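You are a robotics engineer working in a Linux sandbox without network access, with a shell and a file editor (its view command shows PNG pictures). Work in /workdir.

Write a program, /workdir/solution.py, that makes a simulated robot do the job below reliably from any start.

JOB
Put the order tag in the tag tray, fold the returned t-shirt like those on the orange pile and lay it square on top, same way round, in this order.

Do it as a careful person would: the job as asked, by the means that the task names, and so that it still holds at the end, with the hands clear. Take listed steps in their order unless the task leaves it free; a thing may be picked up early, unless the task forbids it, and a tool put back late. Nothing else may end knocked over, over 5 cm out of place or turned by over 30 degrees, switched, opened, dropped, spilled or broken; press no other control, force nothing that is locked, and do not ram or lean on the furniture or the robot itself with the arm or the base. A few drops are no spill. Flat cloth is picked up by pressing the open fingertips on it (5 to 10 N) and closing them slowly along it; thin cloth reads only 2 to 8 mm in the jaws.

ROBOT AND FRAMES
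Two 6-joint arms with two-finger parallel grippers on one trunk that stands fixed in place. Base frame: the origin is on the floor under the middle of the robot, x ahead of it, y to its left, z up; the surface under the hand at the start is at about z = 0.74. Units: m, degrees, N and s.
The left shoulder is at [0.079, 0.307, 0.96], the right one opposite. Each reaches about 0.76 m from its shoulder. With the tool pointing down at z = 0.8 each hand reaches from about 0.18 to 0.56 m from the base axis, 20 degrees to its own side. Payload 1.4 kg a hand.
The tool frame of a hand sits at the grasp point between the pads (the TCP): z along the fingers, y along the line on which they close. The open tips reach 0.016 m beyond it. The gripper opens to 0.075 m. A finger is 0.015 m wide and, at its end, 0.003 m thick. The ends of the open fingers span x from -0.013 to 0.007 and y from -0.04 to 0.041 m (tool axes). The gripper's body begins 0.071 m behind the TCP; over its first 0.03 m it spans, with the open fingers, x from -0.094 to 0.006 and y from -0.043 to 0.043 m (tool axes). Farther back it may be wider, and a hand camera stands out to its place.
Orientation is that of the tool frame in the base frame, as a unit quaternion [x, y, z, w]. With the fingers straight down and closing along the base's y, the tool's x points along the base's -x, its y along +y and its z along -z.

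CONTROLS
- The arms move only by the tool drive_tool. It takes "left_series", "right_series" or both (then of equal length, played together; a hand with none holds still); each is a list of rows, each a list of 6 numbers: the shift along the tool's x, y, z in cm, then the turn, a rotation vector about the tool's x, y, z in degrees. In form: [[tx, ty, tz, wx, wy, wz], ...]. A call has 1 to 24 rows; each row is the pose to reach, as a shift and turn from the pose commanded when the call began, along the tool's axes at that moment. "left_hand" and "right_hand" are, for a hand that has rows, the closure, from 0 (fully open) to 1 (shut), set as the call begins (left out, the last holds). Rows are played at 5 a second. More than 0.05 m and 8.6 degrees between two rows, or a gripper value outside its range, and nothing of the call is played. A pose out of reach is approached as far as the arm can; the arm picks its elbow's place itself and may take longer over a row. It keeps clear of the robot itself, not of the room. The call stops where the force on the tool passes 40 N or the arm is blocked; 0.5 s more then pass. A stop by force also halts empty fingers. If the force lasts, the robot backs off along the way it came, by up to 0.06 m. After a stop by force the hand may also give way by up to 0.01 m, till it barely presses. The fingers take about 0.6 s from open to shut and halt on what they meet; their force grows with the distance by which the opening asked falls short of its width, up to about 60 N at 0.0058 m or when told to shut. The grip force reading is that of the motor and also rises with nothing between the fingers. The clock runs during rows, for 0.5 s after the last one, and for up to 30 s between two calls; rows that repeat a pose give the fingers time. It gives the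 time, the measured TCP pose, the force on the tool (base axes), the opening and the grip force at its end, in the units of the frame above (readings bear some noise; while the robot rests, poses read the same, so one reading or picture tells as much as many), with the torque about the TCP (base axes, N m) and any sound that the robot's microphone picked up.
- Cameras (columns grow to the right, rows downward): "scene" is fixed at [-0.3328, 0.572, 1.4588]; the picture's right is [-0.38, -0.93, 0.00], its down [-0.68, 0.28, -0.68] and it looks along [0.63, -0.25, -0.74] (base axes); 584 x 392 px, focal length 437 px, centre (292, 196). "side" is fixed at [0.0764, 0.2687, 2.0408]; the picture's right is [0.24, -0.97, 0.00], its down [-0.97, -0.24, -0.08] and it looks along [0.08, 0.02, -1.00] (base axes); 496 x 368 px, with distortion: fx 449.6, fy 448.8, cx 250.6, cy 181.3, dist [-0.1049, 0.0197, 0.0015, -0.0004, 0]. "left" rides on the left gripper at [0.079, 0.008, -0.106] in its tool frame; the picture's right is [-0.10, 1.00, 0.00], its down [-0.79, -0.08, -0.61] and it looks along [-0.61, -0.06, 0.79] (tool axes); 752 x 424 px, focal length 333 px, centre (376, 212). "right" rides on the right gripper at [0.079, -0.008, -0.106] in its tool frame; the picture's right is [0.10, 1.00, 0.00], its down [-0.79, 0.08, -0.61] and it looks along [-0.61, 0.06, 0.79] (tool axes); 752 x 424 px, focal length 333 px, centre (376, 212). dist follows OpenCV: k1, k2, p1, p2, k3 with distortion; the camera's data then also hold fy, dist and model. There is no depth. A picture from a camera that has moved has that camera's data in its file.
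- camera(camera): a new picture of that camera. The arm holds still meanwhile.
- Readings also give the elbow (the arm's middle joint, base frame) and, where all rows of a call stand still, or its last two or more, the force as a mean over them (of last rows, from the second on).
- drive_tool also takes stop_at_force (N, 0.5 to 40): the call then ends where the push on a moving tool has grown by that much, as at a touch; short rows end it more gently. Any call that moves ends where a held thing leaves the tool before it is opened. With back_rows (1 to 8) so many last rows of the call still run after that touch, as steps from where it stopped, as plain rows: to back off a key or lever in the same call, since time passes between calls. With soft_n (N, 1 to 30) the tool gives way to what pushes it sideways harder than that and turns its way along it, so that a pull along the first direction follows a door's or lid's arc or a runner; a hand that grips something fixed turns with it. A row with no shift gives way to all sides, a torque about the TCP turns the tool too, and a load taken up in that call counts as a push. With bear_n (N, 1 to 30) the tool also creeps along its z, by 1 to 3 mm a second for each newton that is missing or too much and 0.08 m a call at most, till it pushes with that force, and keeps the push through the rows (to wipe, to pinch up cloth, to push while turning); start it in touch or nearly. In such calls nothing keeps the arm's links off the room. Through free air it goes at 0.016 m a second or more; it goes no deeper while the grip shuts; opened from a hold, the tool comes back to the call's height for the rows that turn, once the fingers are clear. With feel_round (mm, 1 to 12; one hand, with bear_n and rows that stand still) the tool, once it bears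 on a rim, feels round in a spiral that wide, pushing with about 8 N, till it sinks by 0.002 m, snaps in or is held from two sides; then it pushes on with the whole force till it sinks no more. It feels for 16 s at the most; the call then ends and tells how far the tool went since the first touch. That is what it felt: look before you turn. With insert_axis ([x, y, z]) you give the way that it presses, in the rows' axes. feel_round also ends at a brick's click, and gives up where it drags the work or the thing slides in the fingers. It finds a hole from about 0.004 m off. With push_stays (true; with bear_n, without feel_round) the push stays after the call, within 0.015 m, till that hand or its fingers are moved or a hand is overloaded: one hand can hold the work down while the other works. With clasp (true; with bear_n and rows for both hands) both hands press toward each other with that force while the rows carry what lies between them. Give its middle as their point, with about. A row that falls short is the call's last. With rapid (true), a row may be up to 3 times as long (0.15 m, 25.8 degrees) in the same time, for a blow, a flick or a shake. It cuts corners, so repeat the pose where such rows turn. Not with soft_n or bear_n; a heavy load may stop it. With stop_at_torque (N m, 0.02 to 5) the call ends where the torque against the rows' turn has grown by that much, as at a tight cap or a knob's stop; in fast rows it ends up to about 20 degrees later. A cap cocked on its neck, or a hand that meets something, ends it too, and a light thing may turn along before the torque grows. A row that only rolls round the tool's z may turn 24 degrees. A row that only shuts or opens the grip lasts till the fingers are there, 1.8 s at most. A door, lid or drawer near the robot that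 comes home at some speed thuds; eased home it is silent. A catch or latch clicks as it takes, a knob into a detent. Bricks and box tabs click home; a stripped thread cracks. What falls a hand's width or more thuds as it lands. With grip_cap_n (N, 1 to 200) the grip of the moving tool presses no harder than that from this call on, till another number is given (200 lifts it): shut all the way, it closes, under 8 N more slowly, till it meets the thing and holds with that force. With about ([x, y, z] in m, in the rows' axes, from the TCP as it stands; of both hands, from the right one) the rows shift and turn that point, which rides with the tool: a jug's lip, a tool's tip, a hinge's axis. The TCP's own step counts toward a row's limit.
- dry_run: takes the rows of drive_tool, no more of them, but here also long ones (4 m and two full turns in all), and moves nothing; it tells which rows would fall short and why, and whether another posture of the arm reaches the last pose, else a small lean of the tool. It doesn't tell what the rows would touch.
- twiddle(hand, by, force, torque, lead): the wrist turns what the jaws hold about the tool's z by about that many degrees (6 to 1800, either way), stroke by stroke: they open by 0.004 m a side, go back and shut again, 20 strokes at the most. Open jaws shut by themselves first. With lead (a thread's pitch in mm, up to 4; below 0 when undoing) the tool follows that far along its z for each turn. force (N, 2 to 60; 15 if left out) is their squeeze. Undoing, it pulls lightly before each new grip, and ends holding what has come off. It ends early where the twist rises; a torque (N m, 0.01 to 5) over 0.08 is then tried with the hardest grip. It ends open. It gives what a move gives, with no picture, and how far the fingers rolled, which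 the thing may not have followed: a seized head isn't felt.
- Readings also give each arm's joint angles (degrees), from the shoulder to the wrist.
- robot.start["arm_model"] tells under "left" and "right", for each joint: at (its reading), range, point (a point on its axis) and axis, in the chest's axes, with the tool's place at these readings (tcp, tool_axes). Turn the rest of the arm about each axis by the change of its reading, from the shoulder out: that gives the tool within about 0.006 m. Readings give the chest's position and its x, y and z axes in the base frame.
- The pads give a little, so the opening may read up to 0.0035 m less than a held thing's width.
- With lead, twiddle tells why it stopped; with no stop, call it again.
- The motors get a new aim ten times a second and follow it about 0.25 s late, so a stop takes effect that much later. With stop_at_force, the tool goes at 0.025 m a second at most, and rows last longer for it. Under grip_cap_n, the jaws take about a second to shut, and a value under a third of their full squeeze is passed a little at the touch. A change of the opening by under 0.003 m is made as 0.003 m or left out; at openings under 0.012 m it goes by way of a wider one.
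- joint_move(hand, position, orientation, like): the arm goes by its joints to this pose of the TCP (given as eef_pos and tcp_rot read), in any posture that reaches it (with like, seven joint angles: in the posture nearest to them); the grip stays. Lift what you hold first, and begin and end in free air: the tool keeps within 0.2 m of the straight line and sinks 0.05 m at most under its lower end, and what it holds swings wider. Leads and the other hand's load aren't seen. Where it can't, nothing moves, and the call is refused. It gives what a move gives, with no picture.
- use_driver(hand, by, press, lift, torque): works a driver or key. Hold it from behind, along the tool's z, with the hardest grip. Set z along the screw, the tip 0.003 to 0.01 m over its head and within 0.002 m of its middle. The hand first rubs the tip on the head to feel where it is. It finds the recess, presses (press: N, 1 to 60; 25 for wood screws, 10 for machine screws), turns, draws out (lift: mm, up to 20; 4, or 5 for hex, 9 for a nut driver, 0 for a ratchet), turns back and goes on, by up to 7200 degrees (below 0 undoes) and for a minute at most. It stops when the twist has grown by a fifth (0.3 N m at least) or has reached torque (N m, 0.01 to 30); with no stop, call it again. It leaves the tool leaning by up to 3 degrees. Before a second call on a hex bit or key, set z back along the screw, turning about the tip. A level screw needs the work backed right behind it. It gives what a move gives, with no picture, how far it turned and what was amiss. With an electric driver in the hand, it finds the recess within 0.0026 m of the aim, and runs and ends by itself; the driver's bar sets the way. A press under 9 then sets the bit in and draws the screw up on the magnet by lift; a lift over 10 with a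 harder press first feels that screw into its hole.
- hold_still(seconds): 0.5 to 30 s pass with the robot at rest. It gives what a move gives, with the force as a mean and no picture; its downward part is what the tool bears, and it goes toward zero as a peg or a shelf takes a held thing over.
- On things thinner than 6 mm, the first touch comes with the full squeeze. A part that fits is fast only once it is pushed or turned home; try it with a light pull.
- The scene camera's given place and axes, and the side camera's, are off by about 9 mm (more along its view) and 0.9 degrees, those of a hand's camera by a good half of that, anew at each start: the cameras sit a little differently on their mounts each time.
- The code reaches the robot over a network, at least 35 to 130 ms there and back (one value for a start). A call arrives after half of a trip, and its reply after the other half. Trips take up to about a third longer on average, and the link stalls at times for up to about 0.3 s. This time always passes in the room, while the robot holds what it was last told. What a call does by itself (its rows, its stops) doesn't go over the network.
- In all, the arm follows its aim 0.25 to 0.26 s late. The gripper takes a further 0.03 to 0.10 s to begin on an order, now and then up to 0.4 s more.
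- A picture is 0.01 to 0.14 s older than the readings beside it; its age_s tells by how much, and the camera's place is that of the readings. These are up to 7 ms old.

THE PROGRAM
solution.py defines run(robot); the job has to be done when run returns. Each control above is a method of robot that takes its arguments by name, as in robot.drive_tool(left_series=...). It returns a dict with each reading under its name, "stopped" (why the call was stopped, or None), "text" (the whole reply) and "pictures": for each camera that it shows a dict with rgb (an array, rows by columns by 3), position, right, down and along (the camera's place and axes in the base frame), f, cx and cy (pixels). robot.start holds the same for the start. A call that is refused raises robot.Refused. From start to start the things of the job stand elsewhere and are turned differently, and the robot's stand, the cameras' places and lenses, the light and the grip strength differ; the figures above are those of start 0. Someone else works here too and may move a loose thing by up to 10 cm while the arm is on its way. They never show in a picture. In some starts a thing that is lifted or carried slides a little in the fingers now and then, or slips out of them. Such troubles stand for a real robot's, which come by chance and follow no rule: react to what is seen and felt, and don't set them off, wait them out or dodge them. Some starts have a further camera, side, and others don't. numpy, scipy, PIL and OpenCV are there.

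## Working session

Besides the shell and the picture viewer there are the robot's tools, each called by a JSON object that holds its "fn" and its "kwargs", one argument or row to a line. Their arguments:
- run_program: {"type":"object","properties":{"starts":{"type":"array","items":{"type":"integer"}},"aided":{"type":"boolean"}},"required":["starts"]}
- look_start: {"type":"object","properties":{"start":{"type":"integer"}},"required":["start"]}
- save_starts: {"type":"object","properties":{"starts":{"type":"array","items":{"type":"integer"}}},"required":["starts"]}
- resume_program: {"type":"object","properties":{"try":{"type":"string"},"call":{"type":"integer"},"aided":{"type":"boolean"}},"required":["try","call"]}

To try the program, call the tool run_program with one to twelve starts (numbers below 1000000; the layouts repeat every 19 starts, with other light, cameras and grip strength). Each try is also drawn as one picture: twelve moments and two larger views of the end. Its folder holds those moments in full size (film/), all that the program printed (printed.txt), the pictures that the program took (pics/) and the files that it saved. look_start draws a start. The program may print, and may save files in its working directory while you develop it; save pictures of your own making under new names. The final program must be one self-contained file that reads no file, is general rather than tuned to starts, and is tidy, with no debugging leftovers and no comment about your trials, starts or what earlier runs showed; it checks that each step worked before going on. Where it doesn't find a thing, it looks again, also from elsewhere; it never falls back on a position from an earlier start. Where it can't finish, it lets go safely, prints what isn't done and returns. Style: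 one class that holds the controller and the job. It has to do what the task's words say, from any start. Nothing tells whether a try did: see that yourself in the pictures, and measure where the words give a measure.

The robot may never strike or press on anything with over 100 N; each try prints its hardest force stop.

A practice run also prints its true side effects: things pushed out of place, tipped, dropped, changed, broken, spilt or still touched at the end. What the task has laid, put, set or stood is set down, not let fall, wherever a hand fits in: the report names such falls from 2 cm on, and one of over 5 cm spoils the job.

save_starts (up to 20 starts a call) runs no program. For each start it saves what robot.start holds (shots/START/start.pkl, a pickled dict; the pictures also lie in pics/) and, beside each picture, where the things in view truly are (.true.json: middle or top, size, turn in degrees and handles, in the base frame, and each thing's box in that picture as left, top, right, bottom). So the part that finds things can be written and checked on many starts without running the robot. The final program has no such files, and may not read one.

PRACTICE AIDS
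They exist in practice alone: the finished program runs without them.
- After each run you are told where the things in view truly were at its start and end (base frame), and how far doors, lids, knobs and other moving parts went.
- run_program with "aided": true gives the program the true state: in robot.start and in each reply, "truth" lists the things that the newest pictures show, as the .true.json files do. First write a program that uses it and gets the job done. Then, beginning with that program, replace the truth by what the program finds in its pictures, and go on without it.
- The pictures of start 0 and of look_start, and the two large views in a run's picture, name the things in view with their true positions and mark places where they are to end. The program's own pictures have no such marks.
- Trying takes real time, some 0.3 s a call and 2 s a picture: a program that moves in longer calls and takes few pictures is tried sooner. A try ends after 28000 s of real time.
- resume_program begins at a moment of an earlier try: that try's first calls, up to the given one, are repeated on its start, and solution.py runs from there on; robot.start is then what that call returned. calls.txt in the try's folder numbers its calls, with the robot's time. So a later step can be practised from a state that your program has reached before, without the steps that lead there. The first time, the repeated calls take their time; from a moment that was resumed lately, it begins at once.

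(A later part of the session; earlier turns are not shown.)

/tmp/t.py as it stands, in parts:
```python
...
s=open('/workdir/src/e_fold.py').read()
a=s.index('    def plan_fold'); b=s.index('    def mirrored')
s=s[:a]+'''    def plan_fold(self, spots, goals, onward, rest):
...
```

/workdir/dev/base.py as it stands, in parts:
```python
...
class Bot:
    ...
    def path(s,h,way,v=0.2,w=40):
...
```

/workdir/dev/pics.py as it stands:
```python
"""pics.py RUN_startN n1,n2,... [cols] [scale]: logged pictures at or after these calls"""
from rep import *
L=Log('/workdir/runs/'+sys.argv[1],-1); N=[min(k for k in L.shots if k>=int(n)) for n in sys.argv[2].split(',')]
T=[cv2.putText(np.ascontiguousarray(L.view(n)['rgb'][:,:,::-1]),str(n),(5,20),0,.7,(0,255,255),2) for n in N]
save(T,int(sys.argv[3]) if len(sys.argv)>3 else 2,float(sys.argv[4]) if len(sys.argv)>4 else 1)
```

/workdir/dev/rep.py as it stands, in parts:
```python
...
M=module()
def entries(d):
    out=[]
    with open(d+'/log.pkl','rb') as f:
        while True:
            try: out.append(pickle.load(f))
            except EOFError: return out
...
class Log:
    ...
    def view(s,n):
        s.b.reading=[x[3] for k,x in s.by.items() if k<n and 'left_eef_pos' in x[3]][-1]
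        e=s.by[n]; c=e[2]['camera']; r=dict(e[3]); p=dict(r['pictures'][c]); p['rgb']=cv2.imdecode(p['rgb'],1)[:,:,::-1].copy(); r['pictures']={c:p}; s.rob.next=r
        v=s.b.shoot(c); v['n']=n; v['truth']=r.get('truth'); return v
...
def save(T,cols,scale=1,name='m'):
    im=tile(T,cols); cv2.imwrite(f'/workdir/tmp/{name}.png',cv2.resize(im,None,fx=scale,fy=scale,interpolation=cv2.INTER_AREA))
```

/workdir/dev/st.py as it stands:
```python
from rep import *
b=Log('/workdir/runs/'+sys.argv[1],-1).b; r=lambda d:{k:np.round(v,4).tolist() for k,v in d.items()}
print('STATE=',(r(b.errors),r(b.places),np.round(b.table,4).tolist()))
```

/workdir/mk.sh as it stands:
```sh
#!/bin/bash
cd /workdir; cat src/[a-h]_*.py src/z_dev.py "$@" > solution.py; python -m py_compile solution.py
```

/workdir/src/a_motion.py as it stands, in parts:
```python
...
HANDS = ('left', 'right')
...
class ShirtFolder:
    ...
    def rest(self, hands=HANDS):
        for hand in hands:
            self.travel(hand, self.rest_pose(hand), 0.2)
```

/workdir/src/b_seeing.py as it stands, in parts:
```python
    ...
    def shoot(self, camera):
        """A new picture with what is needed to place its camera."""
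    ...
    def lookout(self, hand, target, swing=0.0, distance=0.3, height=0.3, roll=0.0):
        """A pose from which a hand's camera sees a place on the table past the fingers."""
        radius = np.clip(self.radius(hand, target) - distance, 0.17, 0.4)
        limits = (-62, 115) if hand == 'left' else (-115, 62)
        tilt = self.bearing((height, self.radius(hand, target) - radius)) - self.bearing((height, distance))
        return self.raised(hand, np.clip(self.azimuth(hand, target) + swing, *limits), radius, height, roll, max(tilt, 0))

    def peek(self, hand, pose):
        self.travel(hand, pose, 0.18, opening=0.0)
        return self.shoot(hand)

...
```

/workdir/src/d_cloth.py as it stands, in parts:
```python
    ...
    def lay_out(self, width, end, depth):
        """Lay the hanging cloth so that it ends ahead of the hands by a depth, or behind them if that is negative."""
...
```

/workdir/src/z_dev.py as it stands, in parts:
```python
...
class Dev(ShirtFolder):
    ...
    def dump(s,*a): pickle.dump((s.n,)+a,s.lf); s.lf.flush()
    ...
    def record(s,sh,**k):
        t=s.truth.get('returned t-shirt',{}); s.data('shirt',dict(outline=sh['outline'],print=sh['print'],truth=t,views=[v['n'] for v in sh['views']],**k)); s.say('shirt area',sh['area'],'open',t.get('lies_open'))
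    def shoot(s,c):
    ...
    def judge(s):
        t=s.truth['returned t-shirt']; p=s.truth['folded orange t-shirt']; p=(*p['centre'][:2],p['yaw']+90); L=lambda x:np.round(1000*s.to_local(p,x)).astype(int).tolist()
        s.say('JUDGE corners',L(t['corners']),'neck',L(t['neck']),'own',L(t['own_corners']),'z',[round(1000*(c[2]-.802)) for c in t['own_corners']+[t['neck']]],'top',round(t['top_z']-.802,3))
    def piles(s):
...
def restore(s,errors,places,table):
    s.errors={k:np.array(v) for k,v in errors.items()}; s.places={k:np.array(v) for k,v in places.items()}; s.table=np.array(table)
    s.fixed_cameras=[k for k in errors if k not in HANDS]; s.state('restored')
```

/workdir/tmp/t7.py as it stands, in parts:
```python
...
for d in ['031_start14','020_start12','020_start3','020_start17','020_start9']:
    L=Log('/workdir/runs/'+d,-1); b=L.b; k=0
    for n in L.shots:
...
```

View /workdir/tmp/m.png

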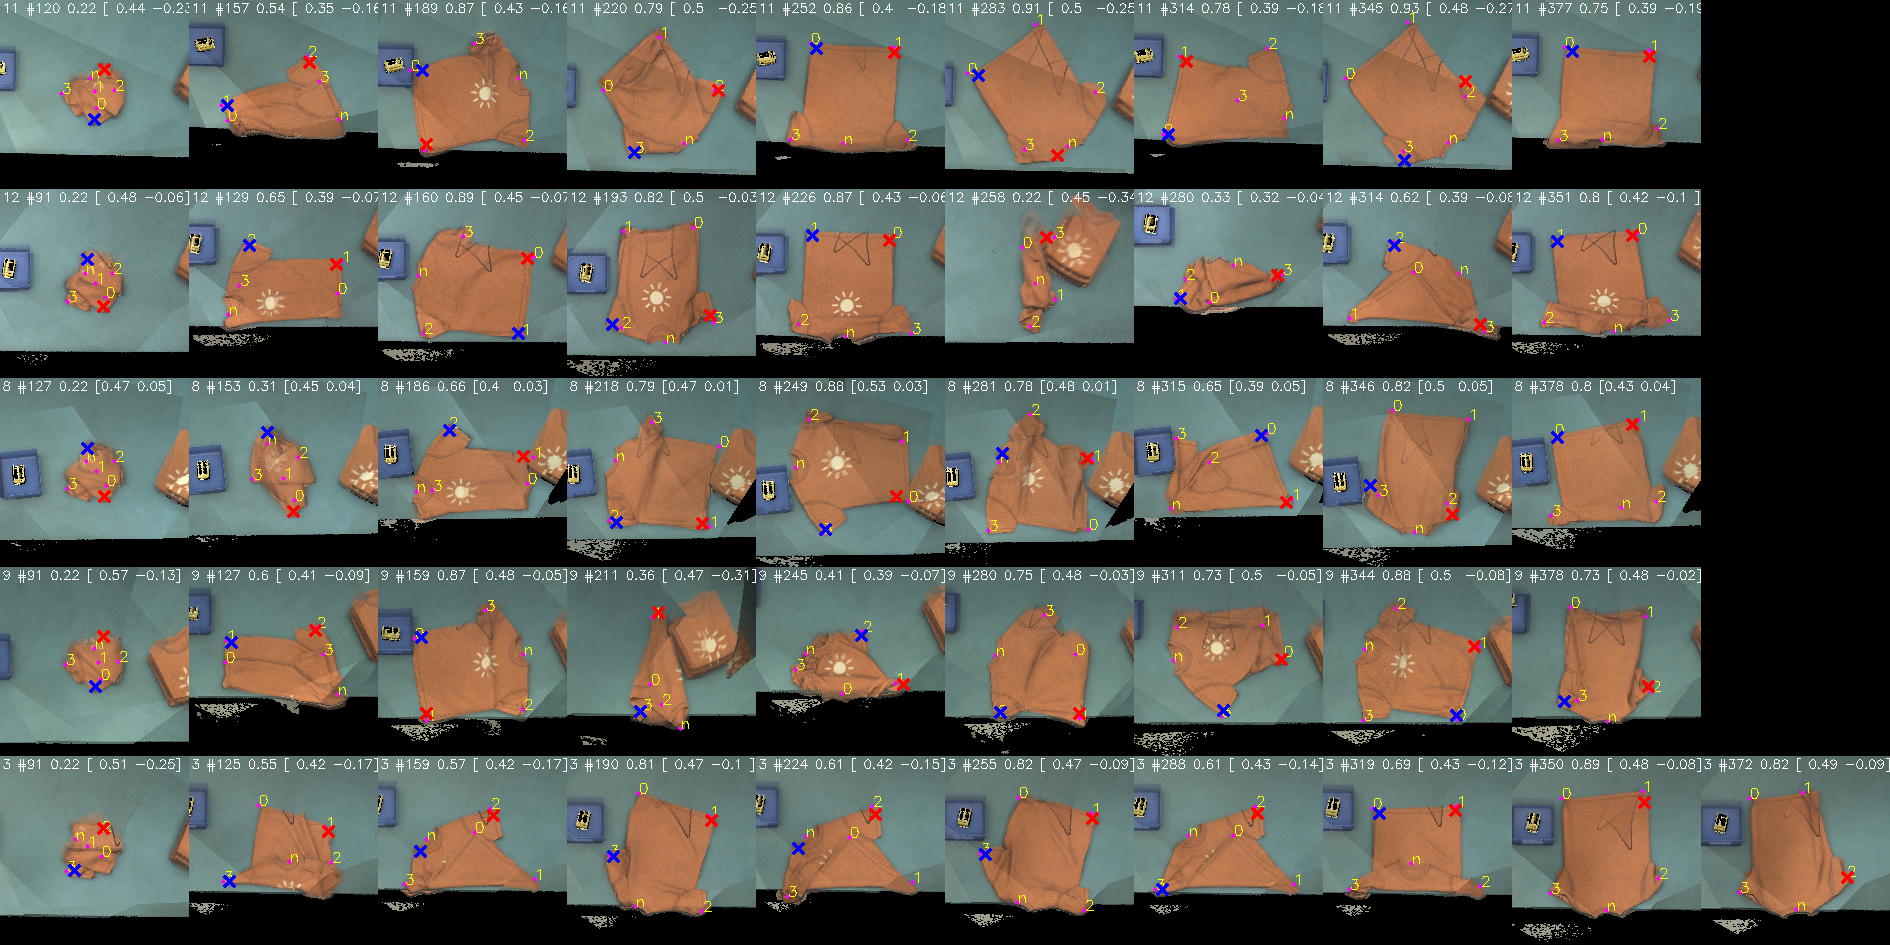

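```bash
cd /workdir/dev && export OMP_NUM_THREADS=1; python seq.py 032 10,14,5,4,13,17 0,10 0.0036 0.68; cd ../runs; for n in 2 13 17 4; do echo == $n; sed -n '/tag done/,$p' 032_start$n/trace.txt | grep -v '^ ' | cut -c1-150 | awk 'NR>1' | tail -n 16; done
```

```text
== 2
[105] t=133/159 SHORT left cmd [ 0.283 -0.086  0.786] read [0.246 0.239 0.918] 86.535 [-0.5, -0.1, 1.7]
[107] t=135/163 SHORT left cmd [ 0.288 -0.087  0.775] read [0.247 0.24  0.917] 86.455 [0.8, -1.3, 0.4]
[108] t=136/164 SHORT left cmd [ 0.288 -0.087  0.766] read [0.248 0.24  0.917] 86.449 [-0.9, -0.1, 0.5]
[108] t=136/164 SHORT right cmd [ 0.446 -0.113  0.76 ] read [ 0.457 -0.109  0.793] 0.282 [-0.3, 1.5, 1.2]
[110] t=141/193 EMPTY ['left']
[111] t=142/200 SHORT left cmd [ 0.288 -0.087  0.786] read [0.254 0.238 0.887] 86.135 [0.7, 0.0, 0.1]
[113] t=144/215 SHORT left cmd [ 0.293 -0.087  0.775] read [0.253 0.238 0.886] 86.034 [-0.5, 0.0, -0.5]
[114] t=145/222 SHORT left cmd [ 0.293 -0.087  0.766] read [0.254 0.239 0.886] 85.635 [1.3, 0.0, 0.0]
[116] t=147/244 EMPTY ['left']
[117] t=148/252 SHORT left cmd [ 0.293 -0.087  0.786] read [0.256 0.24  0.878] 85.377 [-0.7, -0.2, 0.6]
[118] t=149/265 pinch left [ 0.282 -0.093] shift [-5. -1.] miss [-18. 329. 122.] tilt 4 w 0.064
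[118] t=149/265 pinch right [ 0.46  -0.125] shift [-0. -4.] miss [0. 2. 0.] tilt 4 w 0.002
[119] t=150/275 Traceback (most recent call last):
RuntimeError: a place is out of reach

[119] t=150/275 end
== 13
[106] t=136/226 pinch right [ 0.312 -0.165] shift [-5.  6.] miss [ 6. -0.  4.] tilt 36 w 0.003
[116] t=148/318 lay 0.436 [ 0.27 -0.07  0.  ] 0.35
[134] t=173/410 shirt area 0.11 open 0.72
[144] t=200/483 pinch left [ 0.253 -0.233] shift [  6. -10.] miss [-0.  6.  7.] tilt 36 w 0.004
[144] t=200/483 pinch right [ 0.507 -0.171] shift [-0.  4.] miss [-6. -2.  1.] tilt 36 w 0.003
[146] t=204/509 STOP stopped in row 11 (left hand): the arm was blocked (arm near the other arm); the commanded pose is now the measured one
[146] t=204/509 SHORT left cmd [0.433 0.055 1.278] read [ 0.248 -0.162  0.916] 60.206 [1.0, -0.8, 0.2]
[146] t=204/509 SHORT right cmd [ 0.436 -0.176  1.268] read [ 0.491 -0.16   0.915] 71.361 [0.0, 0.9, 0.8]
[148] t=206/521 SHORT left cmd [ 0.248 -0.162  0.986] read [ 0.249 -0.163  0.922] 1.902 [-0.1, 2.3, -0.6]
[148] t=206/521 SHORT right cmd [ 0.49  -0.16   0.985] read [ 0.493 -0.162  0.948] 0.626 [-2.8, -0.9, -1.2]
[149] t=207/524 SHORT left cmd [0.141 0.146 1.038] read [ 0.244 -0.149  0.932] 19.088 [0.7, -2.1, 1.0]
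[150] t=208/525 SHORT left cmd [0.141 0.146 1.038] read [ 0.244 -0.149  0.932] 19.088 [0.2, -2.1, 0.0]
[150] t=208/525 Traceback (most recent call last):
RuntimeError: an arm is held up on its way

[150] t=208/525 end
== 17
[95] t=108/133 shirt area 0.031 open 0.22
[105] t=127/190 pinch left [0.557 0.019] shift [11.  4.] miss [-3.  1.  0.] tilt 28 w 0.002
[105] t=127/190 pinch right [ 0.392 -0.055] shift [-5.  3.] miss [-3.  1. -1.] tilt 28 w 0.003
[111] t=136/266 lay 0.298 [ 0.24 -0.02  0.  ] 0.35
[130] t=163/369 shirt area 0.089 open 0.59
[138] t=178/452 pinch left [0.514 0.107] shift [-1.  5.] miss [-2.  0. -3.] tilt 12 w 0.004
[138] t=178/452 pinch right [ 0.399 -0.19 ] shift [ 3. -0.] miss [ 0.  0. -2.] tilt 4 w 0.004
[143] t=186/506 lay 0.349 [ 0.24 -0.02  0.  ] 0.35
[159] t=211/600 SHORT right cmd [ 0.213 -0.451  1.043] read [ 0.276 -0.321  1.026] 35.946 [1.7, -0.1, 1.3]
[160] t=212/601 SHORT right cmd [ 0.213 -0.451  1.043] read [ 0.25  -0.403  1.034] 15.04 [-1.9, 0.8, -1.5]
[160] t=212/601 Traceback (most recent call last):
RuntimeError: an arm is held up on its way

[160] t=212/601 end
== 4
[101] t=135/250 pinch right [ 0.599 -0.107] shift [-5. -3.] miss [ 1.  1. -3.] tilt 36 w 0.004
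[103] t=138/276 SHORT left cmd [0.445 0.037 1.256] read [ 0.429 -0.117  0.829] 38.984 [-0.8, -0.5, -1.0]
[103] t=138/276 SHORT right cmd [ 0.432 -0.186  1.284] read [ 0.598 -0.084  0.872] 61.576 [3.5, 1.4, -0.7]
[118] t=156/308 shirt area 0.037 open 0.24
[128] t=178/389 pinch left [ 0.408 -0.155] shift [ -3. -10.] miss [3. 2. 2.] tilt 36 w 0.002
[128] t=178/389 pinch right [ 0.644 -0.136] shift [-6.  8.] miss [ 5.  2. -2.] tilt 36 w 0.005
[130] t=182/426 SHORT left cmd [0.445 0.037 1.256] read [ 0.426 -0.094  0.948] 41.929 [-2.1, 0.5, -2.1]
[130] t=182/426 SHORT right cmd [ 0.432 -0.186  1.284] read [ 0.635 -0.128  0.975] 58.171 [-2.6, -0.4, -2.0]
[145] t=200/460 shirt area 0.043 open 0.29
[155] t=223/567 pinch left [ 0.404 -0.183] shift [ 0. -8.] miss [3. 3. 5.] tilt 36 w 0.006
[155] t=223/567 pinch right [ 0.678 -0.19 ] shift [ 5. -2.] miss [ 8.  2. -5.] tilt 36 w 0.004
[161] t=233/655 lay 0.338 [ 0.27 -0.08  0.  ] 0.35
[203] t=286/966 Traceback (most recent call last):
RuntimeError: the t-shirt is not to be seen

[203] t=286/966 end
```

View /workdir/tmp/m.png

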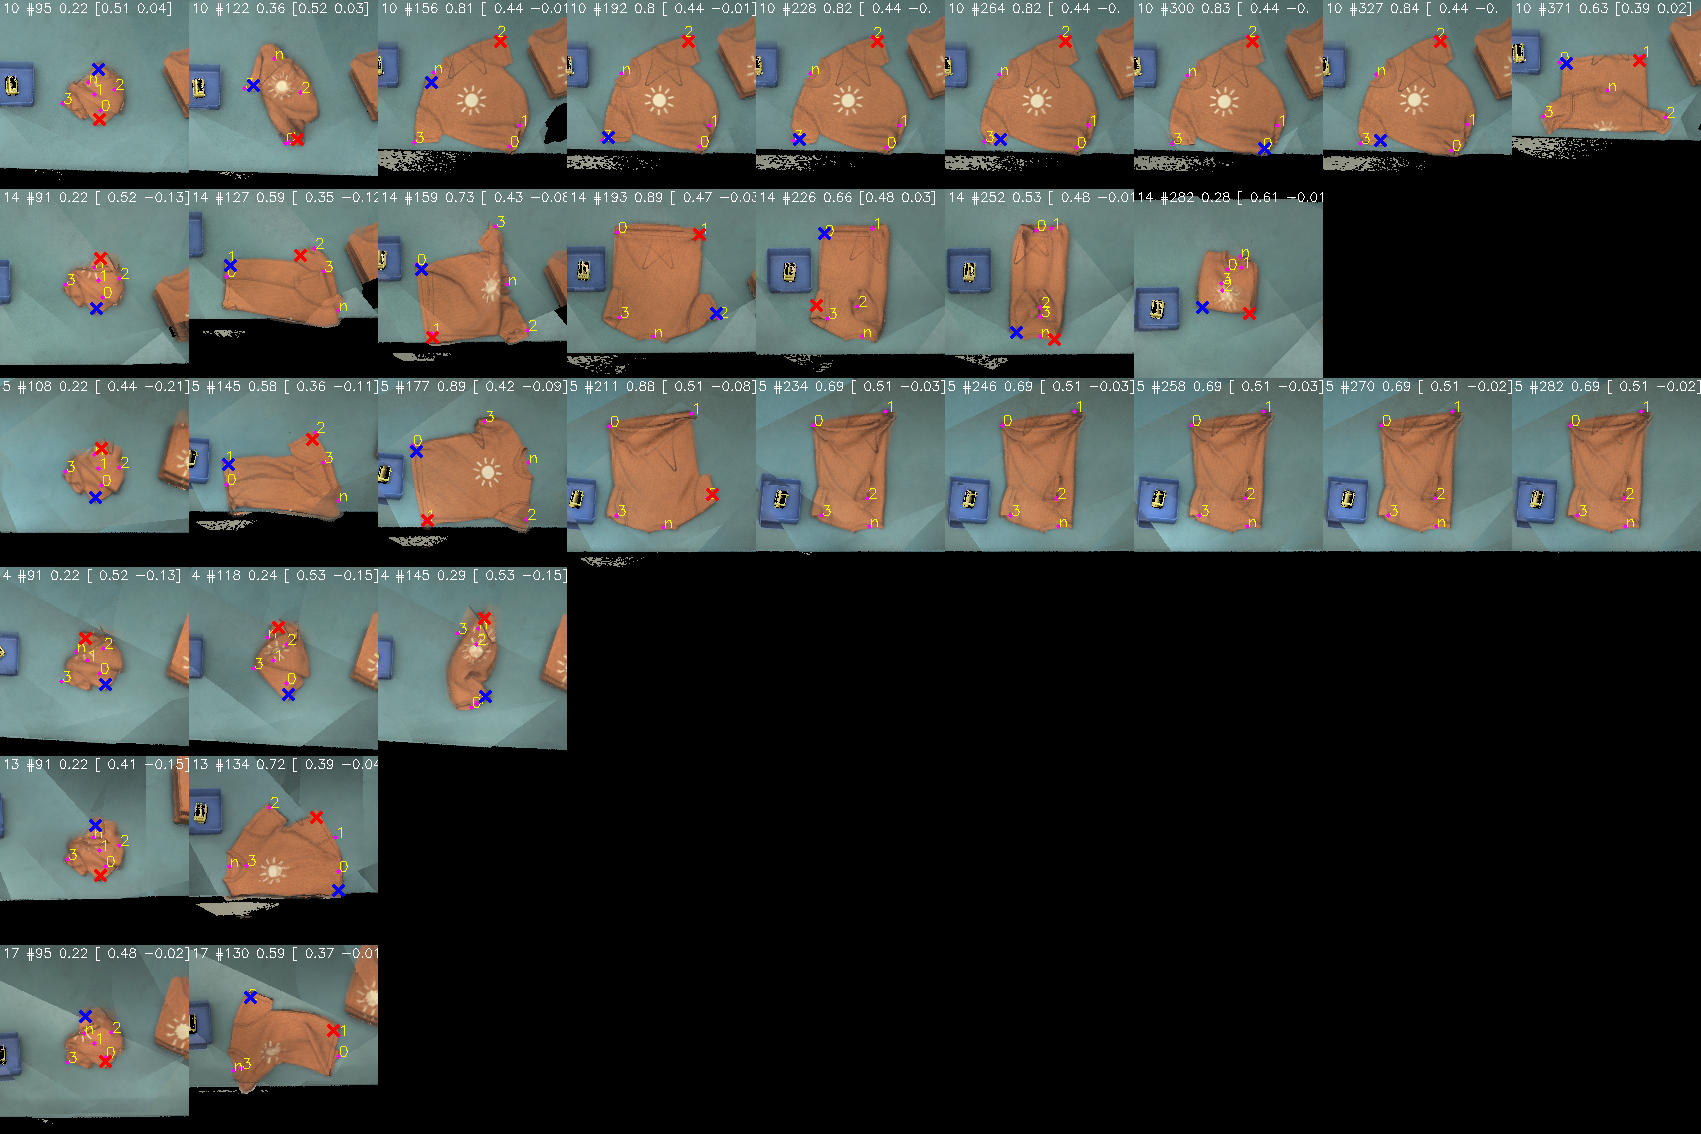

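```bash
cd /workdir/dev && cat > calls.py <<'E'
"""calls.py RUN_startN a b: what was commanded and read"""
from rep import *
L=Log('/workdir/runs/'+sys.argv[1],-1)
for n in range(int(sys.argv[2]),int(sys.argv[3])+1):
    e=L.by[n]; k=e[2]; r=e[3]
    if e[1]=='camera': print(n,'cam',k['camera']); continue
    o={a:(len(v) if 'series' in a else round(v,2)) for a,v in k.items()}; s=f"{n} t={r['time_s']:.1f} {' '.join(a[:1]+a[-2:]+'='+str(v) for a,v in o.items())}"
    for h in M.HANDS:
        if h+'_series' in k:
            c=e[4][h]; s+=f" | {h[0]} cmd {np.round(c[0],3)} d {np.round(1000*(np.array(r[h+'_eef_pos'])-c[0]))} j {np.round(np.delete(r[h+'_joint angles'],2))} w {r[h+'_grip_width']} f {np.round(r[h+'_wrist_force'])}"
    print(s.replace('. ',' ').replace('.]',']').replace('  ',' ').replace('  ',' '),{a:v for a,v in r.items() if a not in ('truth',) and isinstance(v,str)} or '')
E
export OMP_NUM_THREADS=1; python calls.py 032_start2 95 106; echo; python calls.py 032_start17 156 160; echo; python calls.py 032_start4 101 104;  python calls.py 032_start4 157 166; sed -n '102,106p' ../runs/032_start2/calls.txt | cut -c1-400
```

```text
95 cam side
96 t=118.8 rid=1 les=17 lnd=0.47 | l cmd [ 0.289 -0.084 0.821] d [-2 -1 2] j [ 66 43 82 54 94 -97] w 0.04 f [-0 0 1] 
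97 cam left
98 t=123.3 rid=1 les=19 | l cmd [0.221 0.468 1.042] d [-0 1 1] j [-46 -3 92 85 90 -0] w 0.04 f [1 2 1] 
99 t=125.8 rid=1 res=9 rnd=0.47 | r cmd [ 0.457 -0.108 0.823] d [-0 2 2] j [26 48 71 55 90 3] w 0.04 f [0 0 1] 
100 cam right
101 t=129.2 les=24 res=24 | l cmd [0.271 0.019 0.823] d [-26 219 103] j [ 9 -34 142 60 92 117] w 0.04 f [ 0 0 -1] | r cmd [ 0.457 -0.111 0.785] d [-0 3 21] j [26 50 73 52 91 3] w 0.04 f [-0 -1 0] {'left hand out of reach, approached as far as the arm can': 'row 13 (row 13: joint 6 at its end (1 is at the shoulder); short by 0.004 m and 2.0 degrees)'}
102 t=130.0 les=19 res=19 | l cmd [ 0.283 -0.086 0.766] d [-38 325 160] j [ 9 -34 142 60 92 117] w 0.04 f [-0 0 -0] | r cmd [ 0.457 -0.115 0.76 ] d [-1 6 44] j [26 50 73 51 91 3] w 0.04 f [-1 -1 0] {'left hand out of reach, approached as far as the arm can': 'row 1 (row 1: joint 6 at its end (1 is at the shoulder); short by 0.02 m and 4.0 degrees)'}
103 t=131.3 b_n=6 les=3 res=3 | l cmd [0.245 0.238 0.926] d [ 1 0 -5] j [ 8 -33 143 59 92 118] w 0.04 f [-0 -1 1] | r cmd [ 0.456 -0.109 0.804] d [ 1 1 -7] j [26 50 74 50 91 3] w 0.04 f [-0 0 0] 
104 t=132.5 b_n=6 g_n=60 les=1 lnd=1.0 res=1 rnd=1.0 | l cmd [0.247 0.238 0.916] d [-1 0 4] j [ 8 -33 143 59 92 117] w 0.0 f [-0 0 1] | r cmd [ 0.457 -0.109 0.792] d [ 1 -1 3] j [26 50 74 50 91 3] w 0.0 f [-0 -0 1] 
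105 t=133.4 les=15 res=15 | l cmd [ 0.283 -0.086 0.786] d [-36 325 132] j [ 8 -33 143 58 92 118] w 0.0 f [-0 -0 2] | r cmd [ 0.457 -0.112 0.788] d [1 3 7] j [26 51 74 50 91 3] w 0.0 f [-0 0 0] {'left hand out of reach, approached as far as the arm can': 'row 1 (row 1: joint 6 at its end (1 is at the shoulder); short by 0.023 m and 6.0 degrees)'}
106 t=134.6 les=1 lnd=0.36 res=1 rnd=0.36 | l cmd [0.246 0.239 0.918] d [ 0 1 -0] j [ 8 -33 144 58 92 117] w 0.0475 f [1 0 1] | r cmd [ 0.457 -0.112 0.788] d [1 3 6] j [26 51 74 49 91 3] w 0.0475 f [-0 -0 0] 

156 cam right
157 t=209.1 rid=1 res=5 rnd=1.0 | r cmd [ 0.263 -0.198 1.043] d [ 6 -10 -23] j [24 4 92 88 92 7] w 0.0 f [-1 0 -1] 
158 cam right
159 t=210.6 rid=1 res=9 | r cmd [ 0.213 -0.451 1.043] d [ 62 130 -17] j [-5 -0 94 88 93 8] w 0.0 f [ 2 -0 1] {'right hand out of reach, approached as far as the arm can': 'row 4 (row 4: joint 4 at its end (1 is at the shoulder); short by 0.023 m and 6.0 degrees)'}
160 t=211.7 rid=1 res=5 | r cmd [ 0.213 -0.451 1.043] d [ 37 48 -10] j [-28 -2 94 88 92 6] w 0.0 f [-2 1 -2] {'right hand out of reach, approached as far as the arm can': 'row 3 (row 3: joint 4 at its end (1 is at the shoulder); short by 0.025 m and 6.0 degrees)'}

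101 t=135.4 b_n=6 g_n=60 les=1 lnd=1.0 res=1 rnd=1.0 | l cmd [ 0.432 -0.125 0.744] d [ 6 -6 6] j [ 51 62 67 19 102 14] w 0.0036 f [-2 3 7] | r cmd [ 0.591 -0.076 0.763] d [2 5 2] j [ 18 64 61 27 61 -47] w 0.0038 f [-4 -3 7] 
102 t=136.4 les=2 res=2 | l cmd [ 0.434 -0.126 0.789] d [ 1 -2 0] j [ 51 58 65 26 102 14] w 0.0036 f [ 1 -1 -1] | r cmd [ 0.592 -0.072 0.807] d [-3 0 -1] j [ 18 59 60 33 61 -47] w 0.0038 f [-0 -0 -2] 
103 t=137.5 les=14 res=14 | l cmd [0.445 0.037 1.256] d [ -16 -155 -427] j [50 54 62 36 99 22] w 0.0036 f [-1 -0 -1] | r cmd [ 0.432 -0.186 1.284] d [ 166 102 -412] j [ 20 51 60 37 73 -47] w 0.0038 f [ 4 1 -1] {'left hand out of reach, approached as far as the arm can': 'row 2 (row 2: the arm would meet the other arm; short by 0.027 m and 6.0 degrees)'}
104 t=138.5 les=1 lnd=0.67 res=1 rnd=0.67 | l cmd [ 0.429 -0.117 0.829] d [-0 -0 0] j [50 54 62 36 99 22] w 0.0245 f [ 0 -0 0] | r cmd [ 0.598 -0.084 0.872] d [-0 -0 0] j [ 20 51 60 37 73 -47] w 0.0249 f [4 1 0] 
157 t=228.5 les=19 res=19 | l cmd [0.443 0.057 1.256] d [-1 1 -1] j [29 13 45 58 88 24] w 0.0047 f [ 2 -1 3] | r cmd [ 0.433 -0.206 1.284] d [ 0 -2 4] j [12 8 38 71 87 3] w 0.0036 f [ 0 1 -2] 
158 t=229.3 les=1 res=1 | l cmd [0.442 0.075 1.256] d [-1 -1 3] j [28 14 40 63 88 22] w 0.0047 f [-2 -1 -3] | r cmd [ 0.435 -0.224 1.284] d [-1 0 3] j [10 7 40 70 87 2] w 0.0036 f [0 1 0] 
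159 t=230.1 les=1 res=1 | l cmd [0.441 0.092 1.256] d [-3 -3 1] j [26 12 44 63 87 21] w 0.0047 f [ 1 -2 1] | r cmd [ 0.436 -0.241 1.284] d [-1 3 1] j [ 8 6 42 70 87 1] w 0.0036 f [2 2 3] 
160 t=230.9 les=1 res=1 | l cmd [0.439 0.109 1.256] d [-4 -8 6] j [24 12 40 66 86 20] w 0.0047 f [ 0 -4 1] | r cmd [ 0.437 -0.258 1.284] d [-1 8 2] j [ 6 5 42 69 86 -0] w 0.0036 f [-1 4 -3] 
161 t=232.8 rid=1 les=6 res=6 | l cmd [0.44 0.095 1.256] d [ 2 -2 -2] j [25 10 48 60 86 20] w 0.0047 f [ 1 -3 2] | r cmd [ 0.436 -0.244 1.284] d [-0 -1 2] j [ 6 5 42 69 86 -0] w 0.0036 f [-1 2 -4] 
162 t=235.8 les=7 res=7 | l cmd [0.632 0.122 1.215] d [-3 -4 -2] j [16 32 41 32 88 14] w 0.0047 f [ 1 -1 1] | r cmd [ 0.623 -0.213 1.249] d [-0 3 -1] j [ 8 28 40 36 87 0] w 0.0036 f [-3 1 -3] 
163 t=237.3 sds=1.0 
164 t=242.2 les=21 res=21 | l cmd [0.265 0.115 0.766] d [ 8 -11 1] j [ 38 34 114 37 90 27] w 0.0046 f [ 2 -1 5] | r cmd [ 0.275 -0.232 0.762] d [11 4 3] j [ 15 22 134 23 87 5] w 0.0036 f [3 2 6] 
165 t=244.2 les=1 lnd=0.67 res=1 rnd=0.67 | l cmd [0.265 0.115 0.766] d [ 3 -4 1] j [ 38 34 114 38 91 27] w 0.0247 f [0 0 1] | r cmd [ 0.275 -0.232 0.762] d [13 6 3] j [ 15 22 134 22 87 5] w 0.0245 f [-0 0 1] {'right hand out of reach, approached as far as the arm can': "row 1 (row 1: the arm can't take that pose from this posture; short by 0.0 m and 3.0 degrees)"}
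166 t=245.4 les=3 res=3 | l cmd [0.243 0.112 0.771] d [ 1 -2 2] j [42 46 99 59 92 31] w 0.0245 f [1 0 6] | r cmd [ 0.249 -0.233 0.76 ] d [ 8 -1 -1] j [ 15 27 131 30 87 5] w 0.0247 f [3 1 5] 
102 130.0 s drive_tool
103 131.3 s drive_tool
104 132.5 s drive_tool
105 133.4 s drive_tool
106 134.6 s drive_tool
```

View /workdir/runs/032_start4/film.png

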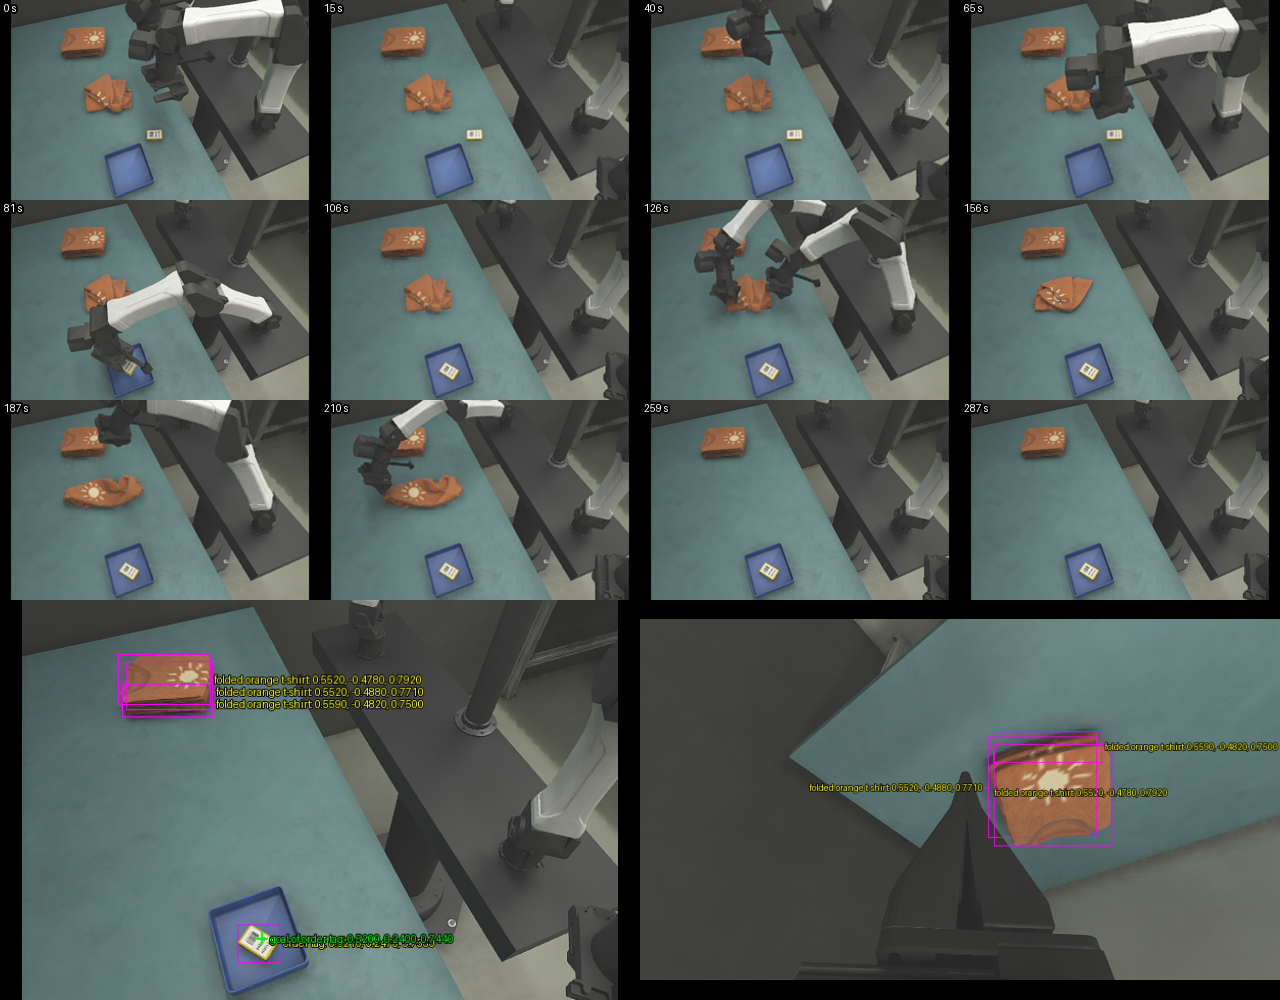

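```bash
cd /workdir/dev && export OMP_NUM_THREADS=1; python - <<'E'
from rep import *
T=[]
for s,n0 in ((4,167),(12,243),(9,176),(9,195)):
    L=Log(f'/workdir/runs/032_start{s}',-1); N=[n for n in L.shots if n>n0][:5]
    T+=[cv2.putText(cv2.resize(np.ascontiguousarray(L.view(n)['rgb'][:,:,::-1]),(376,212),interpolation=cv2.INTER_AREA),f"{s} {n} {L.by[n][2]['camera']}",(5,20),0,.6,(0,255,255),2) for n in N]
save(T,5)
E
grep -E ' lay |shirt area' ../runs/032_start9/trace.txt | cut -c1-80 | head -8; grep -E ' lay |shirt area|SHORT' ../runs/032_start12/trace.txt | cut -c1-130 | sed -n 8,14p; grep -E ' lay ' ../runs/032_start11/trace.txt | cut -c1-80;  grep -E 'pinch|EMPTY' ../runs/032_start10/trace.txt | cut -c1-120 | sed -n 6,20p
```

```text
[91] t=112/126 shirt area 0.031 open 0.22
[109] t=149/376 lay 0.367 [ 0.31 -0.06  0.  ] 0.35
[127] t=175/567 shirt area 0.088 open 0.6
[141] t=199/682 lay 0.355 [ 0.31 -0.05  0.  ] 0.35
[159] t=226/769 shirt area 0.133 open 0.87
[181] t=266/914 lay 0.582 [ 0.67 -0.02  0.  ] -0.42
[211] t=309/1014 shirt area 0.044 open 0.36
[227] t=348/1139 lay 0.395 [ 0.31 -0.06  0.  ] 0.35
[208] t=310/979 lay 0.434 [ 0.27 -0.07  0.  ] 0.35
[226] t=337/1060 shirt area 0.133 open 0.87
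[239] t=361/1136 lay 0.298 [ 4.2e-01 -3.0e-02  9.0e+01] -0.3
[242] t=368/1164 SHORT left cmd [ 0.267 -0.031  0.767] read [ 0.281 -0.313  1.202] 91.176 [2.9, 0.2, -1.1]
[242] t=368/1164 SHORT right cmd [ 0.567 -0.031  0.766] read [ 0.551 -0.333  1.222] 46.38 [-2.0, -0.5, 1.1]
[258] t=387/1199 shirt area 0.027 open 0.22
[280] t=427/1335 shirt area 0.048 open 0.33
[139] t=169/346 lay 0.391 [ 0.26 -0.17  0.  ] 0.35
[171] t=218/643 lay 0.375 [ 0.26 -0.17  0.  ] 0.35
[202] t=269/870 lay 0.27 [ 0.61 -0.15 35.  ] -0.42
[234] t=317/1076 lay 0.425 [ 0.26 -0.18  0.  ] 0.35
[265] t=366/1269 lay 0.299 [ 0.61 -0.15 35.  ] -0.42
[296] t=417/1426 lay 0.417 [ 0.26 -0.18  0.  ] 0.35
[327] t=464/1592 lay 0.282 [ 0.61 -0.15 35.  ] -0.42
[359] t=516/1766 lay 0.375 [ 0.26 -0.17  0.  ] 0.35
[390] t=565/1942 lay 0.302 [ 0.61 -0.15 35.  ] -0.42
[170] t=220/592 EMPTY ['right']
[176] t=226/630 EMPTY ['right']
[178] t=228/644 pinch left [0.48 0.14] shift [-3.  2.] miss [ 0. -3. -6.] tilt 4 w 0.003
[178] t=228/644 pinch right [ 0.621 -0.114] shift [-8. -5.] miss [-21.   2.  26.] tilt 28 w 0.064
[200] t=260/719 EMPTY ['right']
[206] t=266/755 EMPTY ['right']
[212] t=272/793 EMPTY ['right']
[214] t=274/805 pinch left [0.282 0.185] shift [-2.  1.] miss [-1. -0. -2.] tilt 4 w 0.003
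[214] t=274/805 pinch right [ 0.619 -0.104] shift [-10.  -4.] miss [-22.  -0.  26.] tilt 36 w 0.064
[236] t=302/854 EMPTY ['right']
[242] t=308/888 EMPTY ['right']
[248] t=316/932 EMPTY ['right']
[250] t=318/945 pinch left [0.278 0.181] shift [-3.  2.] miss [ 1.  0. -1.] tilt 4 w 0.003
[250] t=318/945 pinch right [ 0.619 -0.103] shift [-10.  -5.] miss [-20.  -1.  24.] tilt 36 w 0.064
[272] t=350/1020 EMPTY ['right']
```

View /workdir/tmp/m.png

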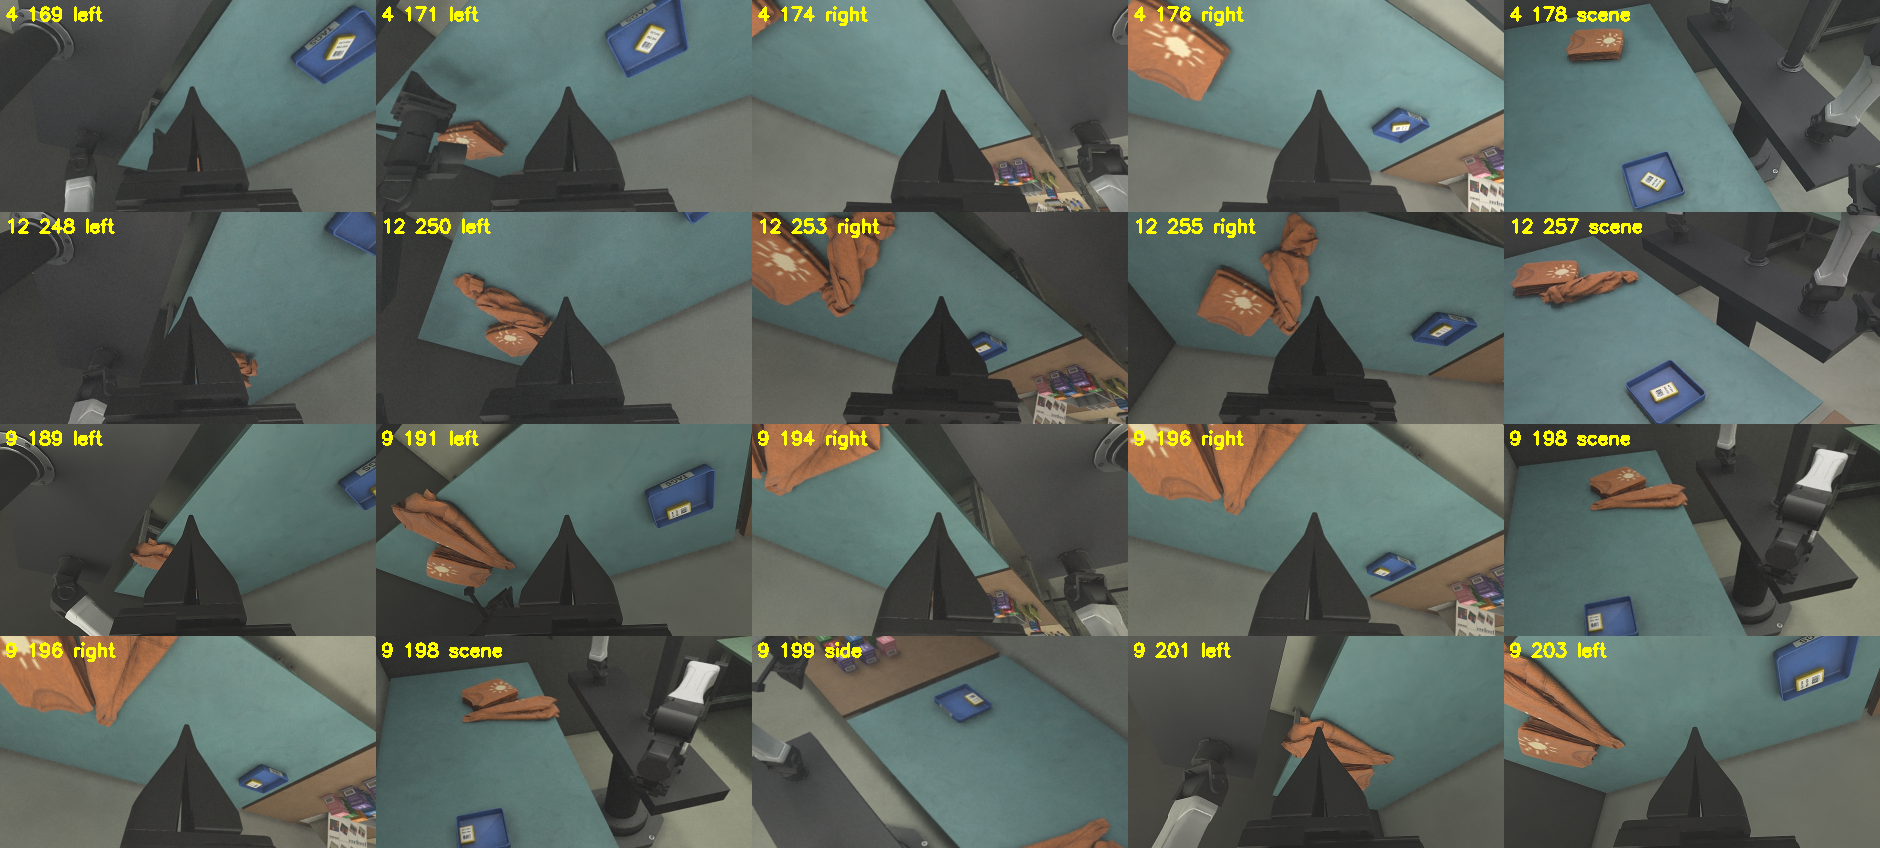

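```bash
cd /workdir/dev && export OMP_NUM_THREADS=1; python st.py 032_start4 > ../src/s4.py; cat > ../src/x12.py <<'E'
def main(s):
    restore(s,*STATE); s.holding=dict.fromkeys(HANDS,True); m=s.move
    def move(*a,**k):
        r=m(*a,**k); s.shoot('scene'); return r
    s.move=move; s.shoot('scene'); s.lay_out(0.338,np.array([0.27,-0.08,0.]),0.35); s.peek('left',s.lookout('left',np.array([0.445,-0.08]),-12,0.36)); s.rest()
E
../mk.sh src/s4.py src/x12.py
cat > ../tmp/t9.py <<'E'
import sys; sys.path.insert(0,'/workdir/tmp')
from t8 import *
D=[]
for d in sorted(glob.glob('/workdir/runs/0[123]*_start*')):
    if not os.path.exists(d+'/log.pkl'): continue
    try: E=entries(d)
    except Exception: continue
    for e in E:
        if e[1]=='data' and e[2]=='shirt' and e[3].get('truth') and 'print' in e[3]:
            x=e[3]; D.append(dict(name=d.split('/')[-1].replace('start','')+'#%d'%e[0],outline=x['outline'],print=x['print'],open=x['truth']['lies_open'],own=np.array(x['truth']['own_corners'])[:,:2],neck=np.array(x['truth']['neck'])[:2]))
pickle.dump(D,open('/workdir/tmp/charts.pkl','wb')); print(len(D),np.histogram([x['open'] for x in D],np.arange(0,1.01,.1))[0])
E
python ../tmp/t9.py
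```

```text
Traceback (most recent call last):
  File "/workdir/dev/../tmp/t9.py", line 9, in <module>
    if e[1]=='data' and e[2]=='shirt' and e[3].get('truth') and 'print' in e[3]:
       ~^^^
IndexError: list index out of range
```

{"fn": "resume_program", "kwargs": {
  "try": "032_start4",
  "call": 161,
  "aided": true
}}

```text
start 4: the program ran to its end; ended at 254 s after 21 calls; force stops 0; side effects: rn tee on the floor; picture: runs/033_start4/film.png
truly, at the start (base frame, m): order tag middle [0.39, 0.147, 0.749], turned 71.0 degrees; tray top [0.52, 0.24, 0.744], turned -90.0 degrees; returned t-shirt middle [0.519, -0.112, 0.762], its own corners (two of the hem, then the upper outer ends) [[0.477, -0.148, 0.743], [0.522, -0.106, 0.742], [0.567, -0.164, 0.741], [0.447, -0.013, 0.742]], the middle of its top edge [0.554, -0.067, 0.742], 22% lying open; tag tray middle [0.52, 0.24, 0.757], turned -90.0 degrees
truly, at the end (base frame, m): order tag middle [0.521, 0.247, 0.753], turned 38.0 degrees; tray top [0.52, 0.24, 0.744], turned -90.0 degrees; returned t-shirt middle [0.289, -0.157, 0.017], its own corners (two of the hem, then the upper outer ends) [[0.219, -0.095, 0.002], [0.351, 0.05, 0.006], [0.239, -0.269, 0.006], [0.171, -0.264, 0.005]], the middle of its top edge [0.346, -0.309, 0.007], 34% lying open; folded orange t-shirt middle [0.552, -0.478, 0.792], turned -108.0 degrees; folded orange t-shirt middle [0.552, -0.488, 0.771], turned -107.0 degrees; folded orange t-shirt middle [0.559, -0.482, 0.75], turned -109.0 degrees; ear plug box middle [0.38, 0.773, 0.783], turned -88.0 degrees
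```

```bash
cd /workdir/dev && export OMP_NUM_THREADS=1; python pics.py 033_start4 1,3,6,8,10,12,14,16 4 0.7
```

```text
Traceback (most recent call last):
  File "/workdir/dev/pics.py", line 4, in <module>
    T=[cv2.putText(np.ascontiguousarray(L.view(n)['rgb'][:,:,::-1]),str(n),(5,20),0,.7,(0,255,255),2) for n in N]
                                        ~~~~~~^^^
  File "/workdir/dev/rep.py", line 30, in view
    s.b.reading=[x[3] for k,x in s.by.items() if k<n and 'left_eef_pos' in x[3]][-1]
                ~~~~~~~~~~~~~~~~~~~~~~~~~~~~~~~~~~~~~~~~~~~~~~~~~~~~~~~~~~~~~~~~^^^^
IndexError: list index out of range
```

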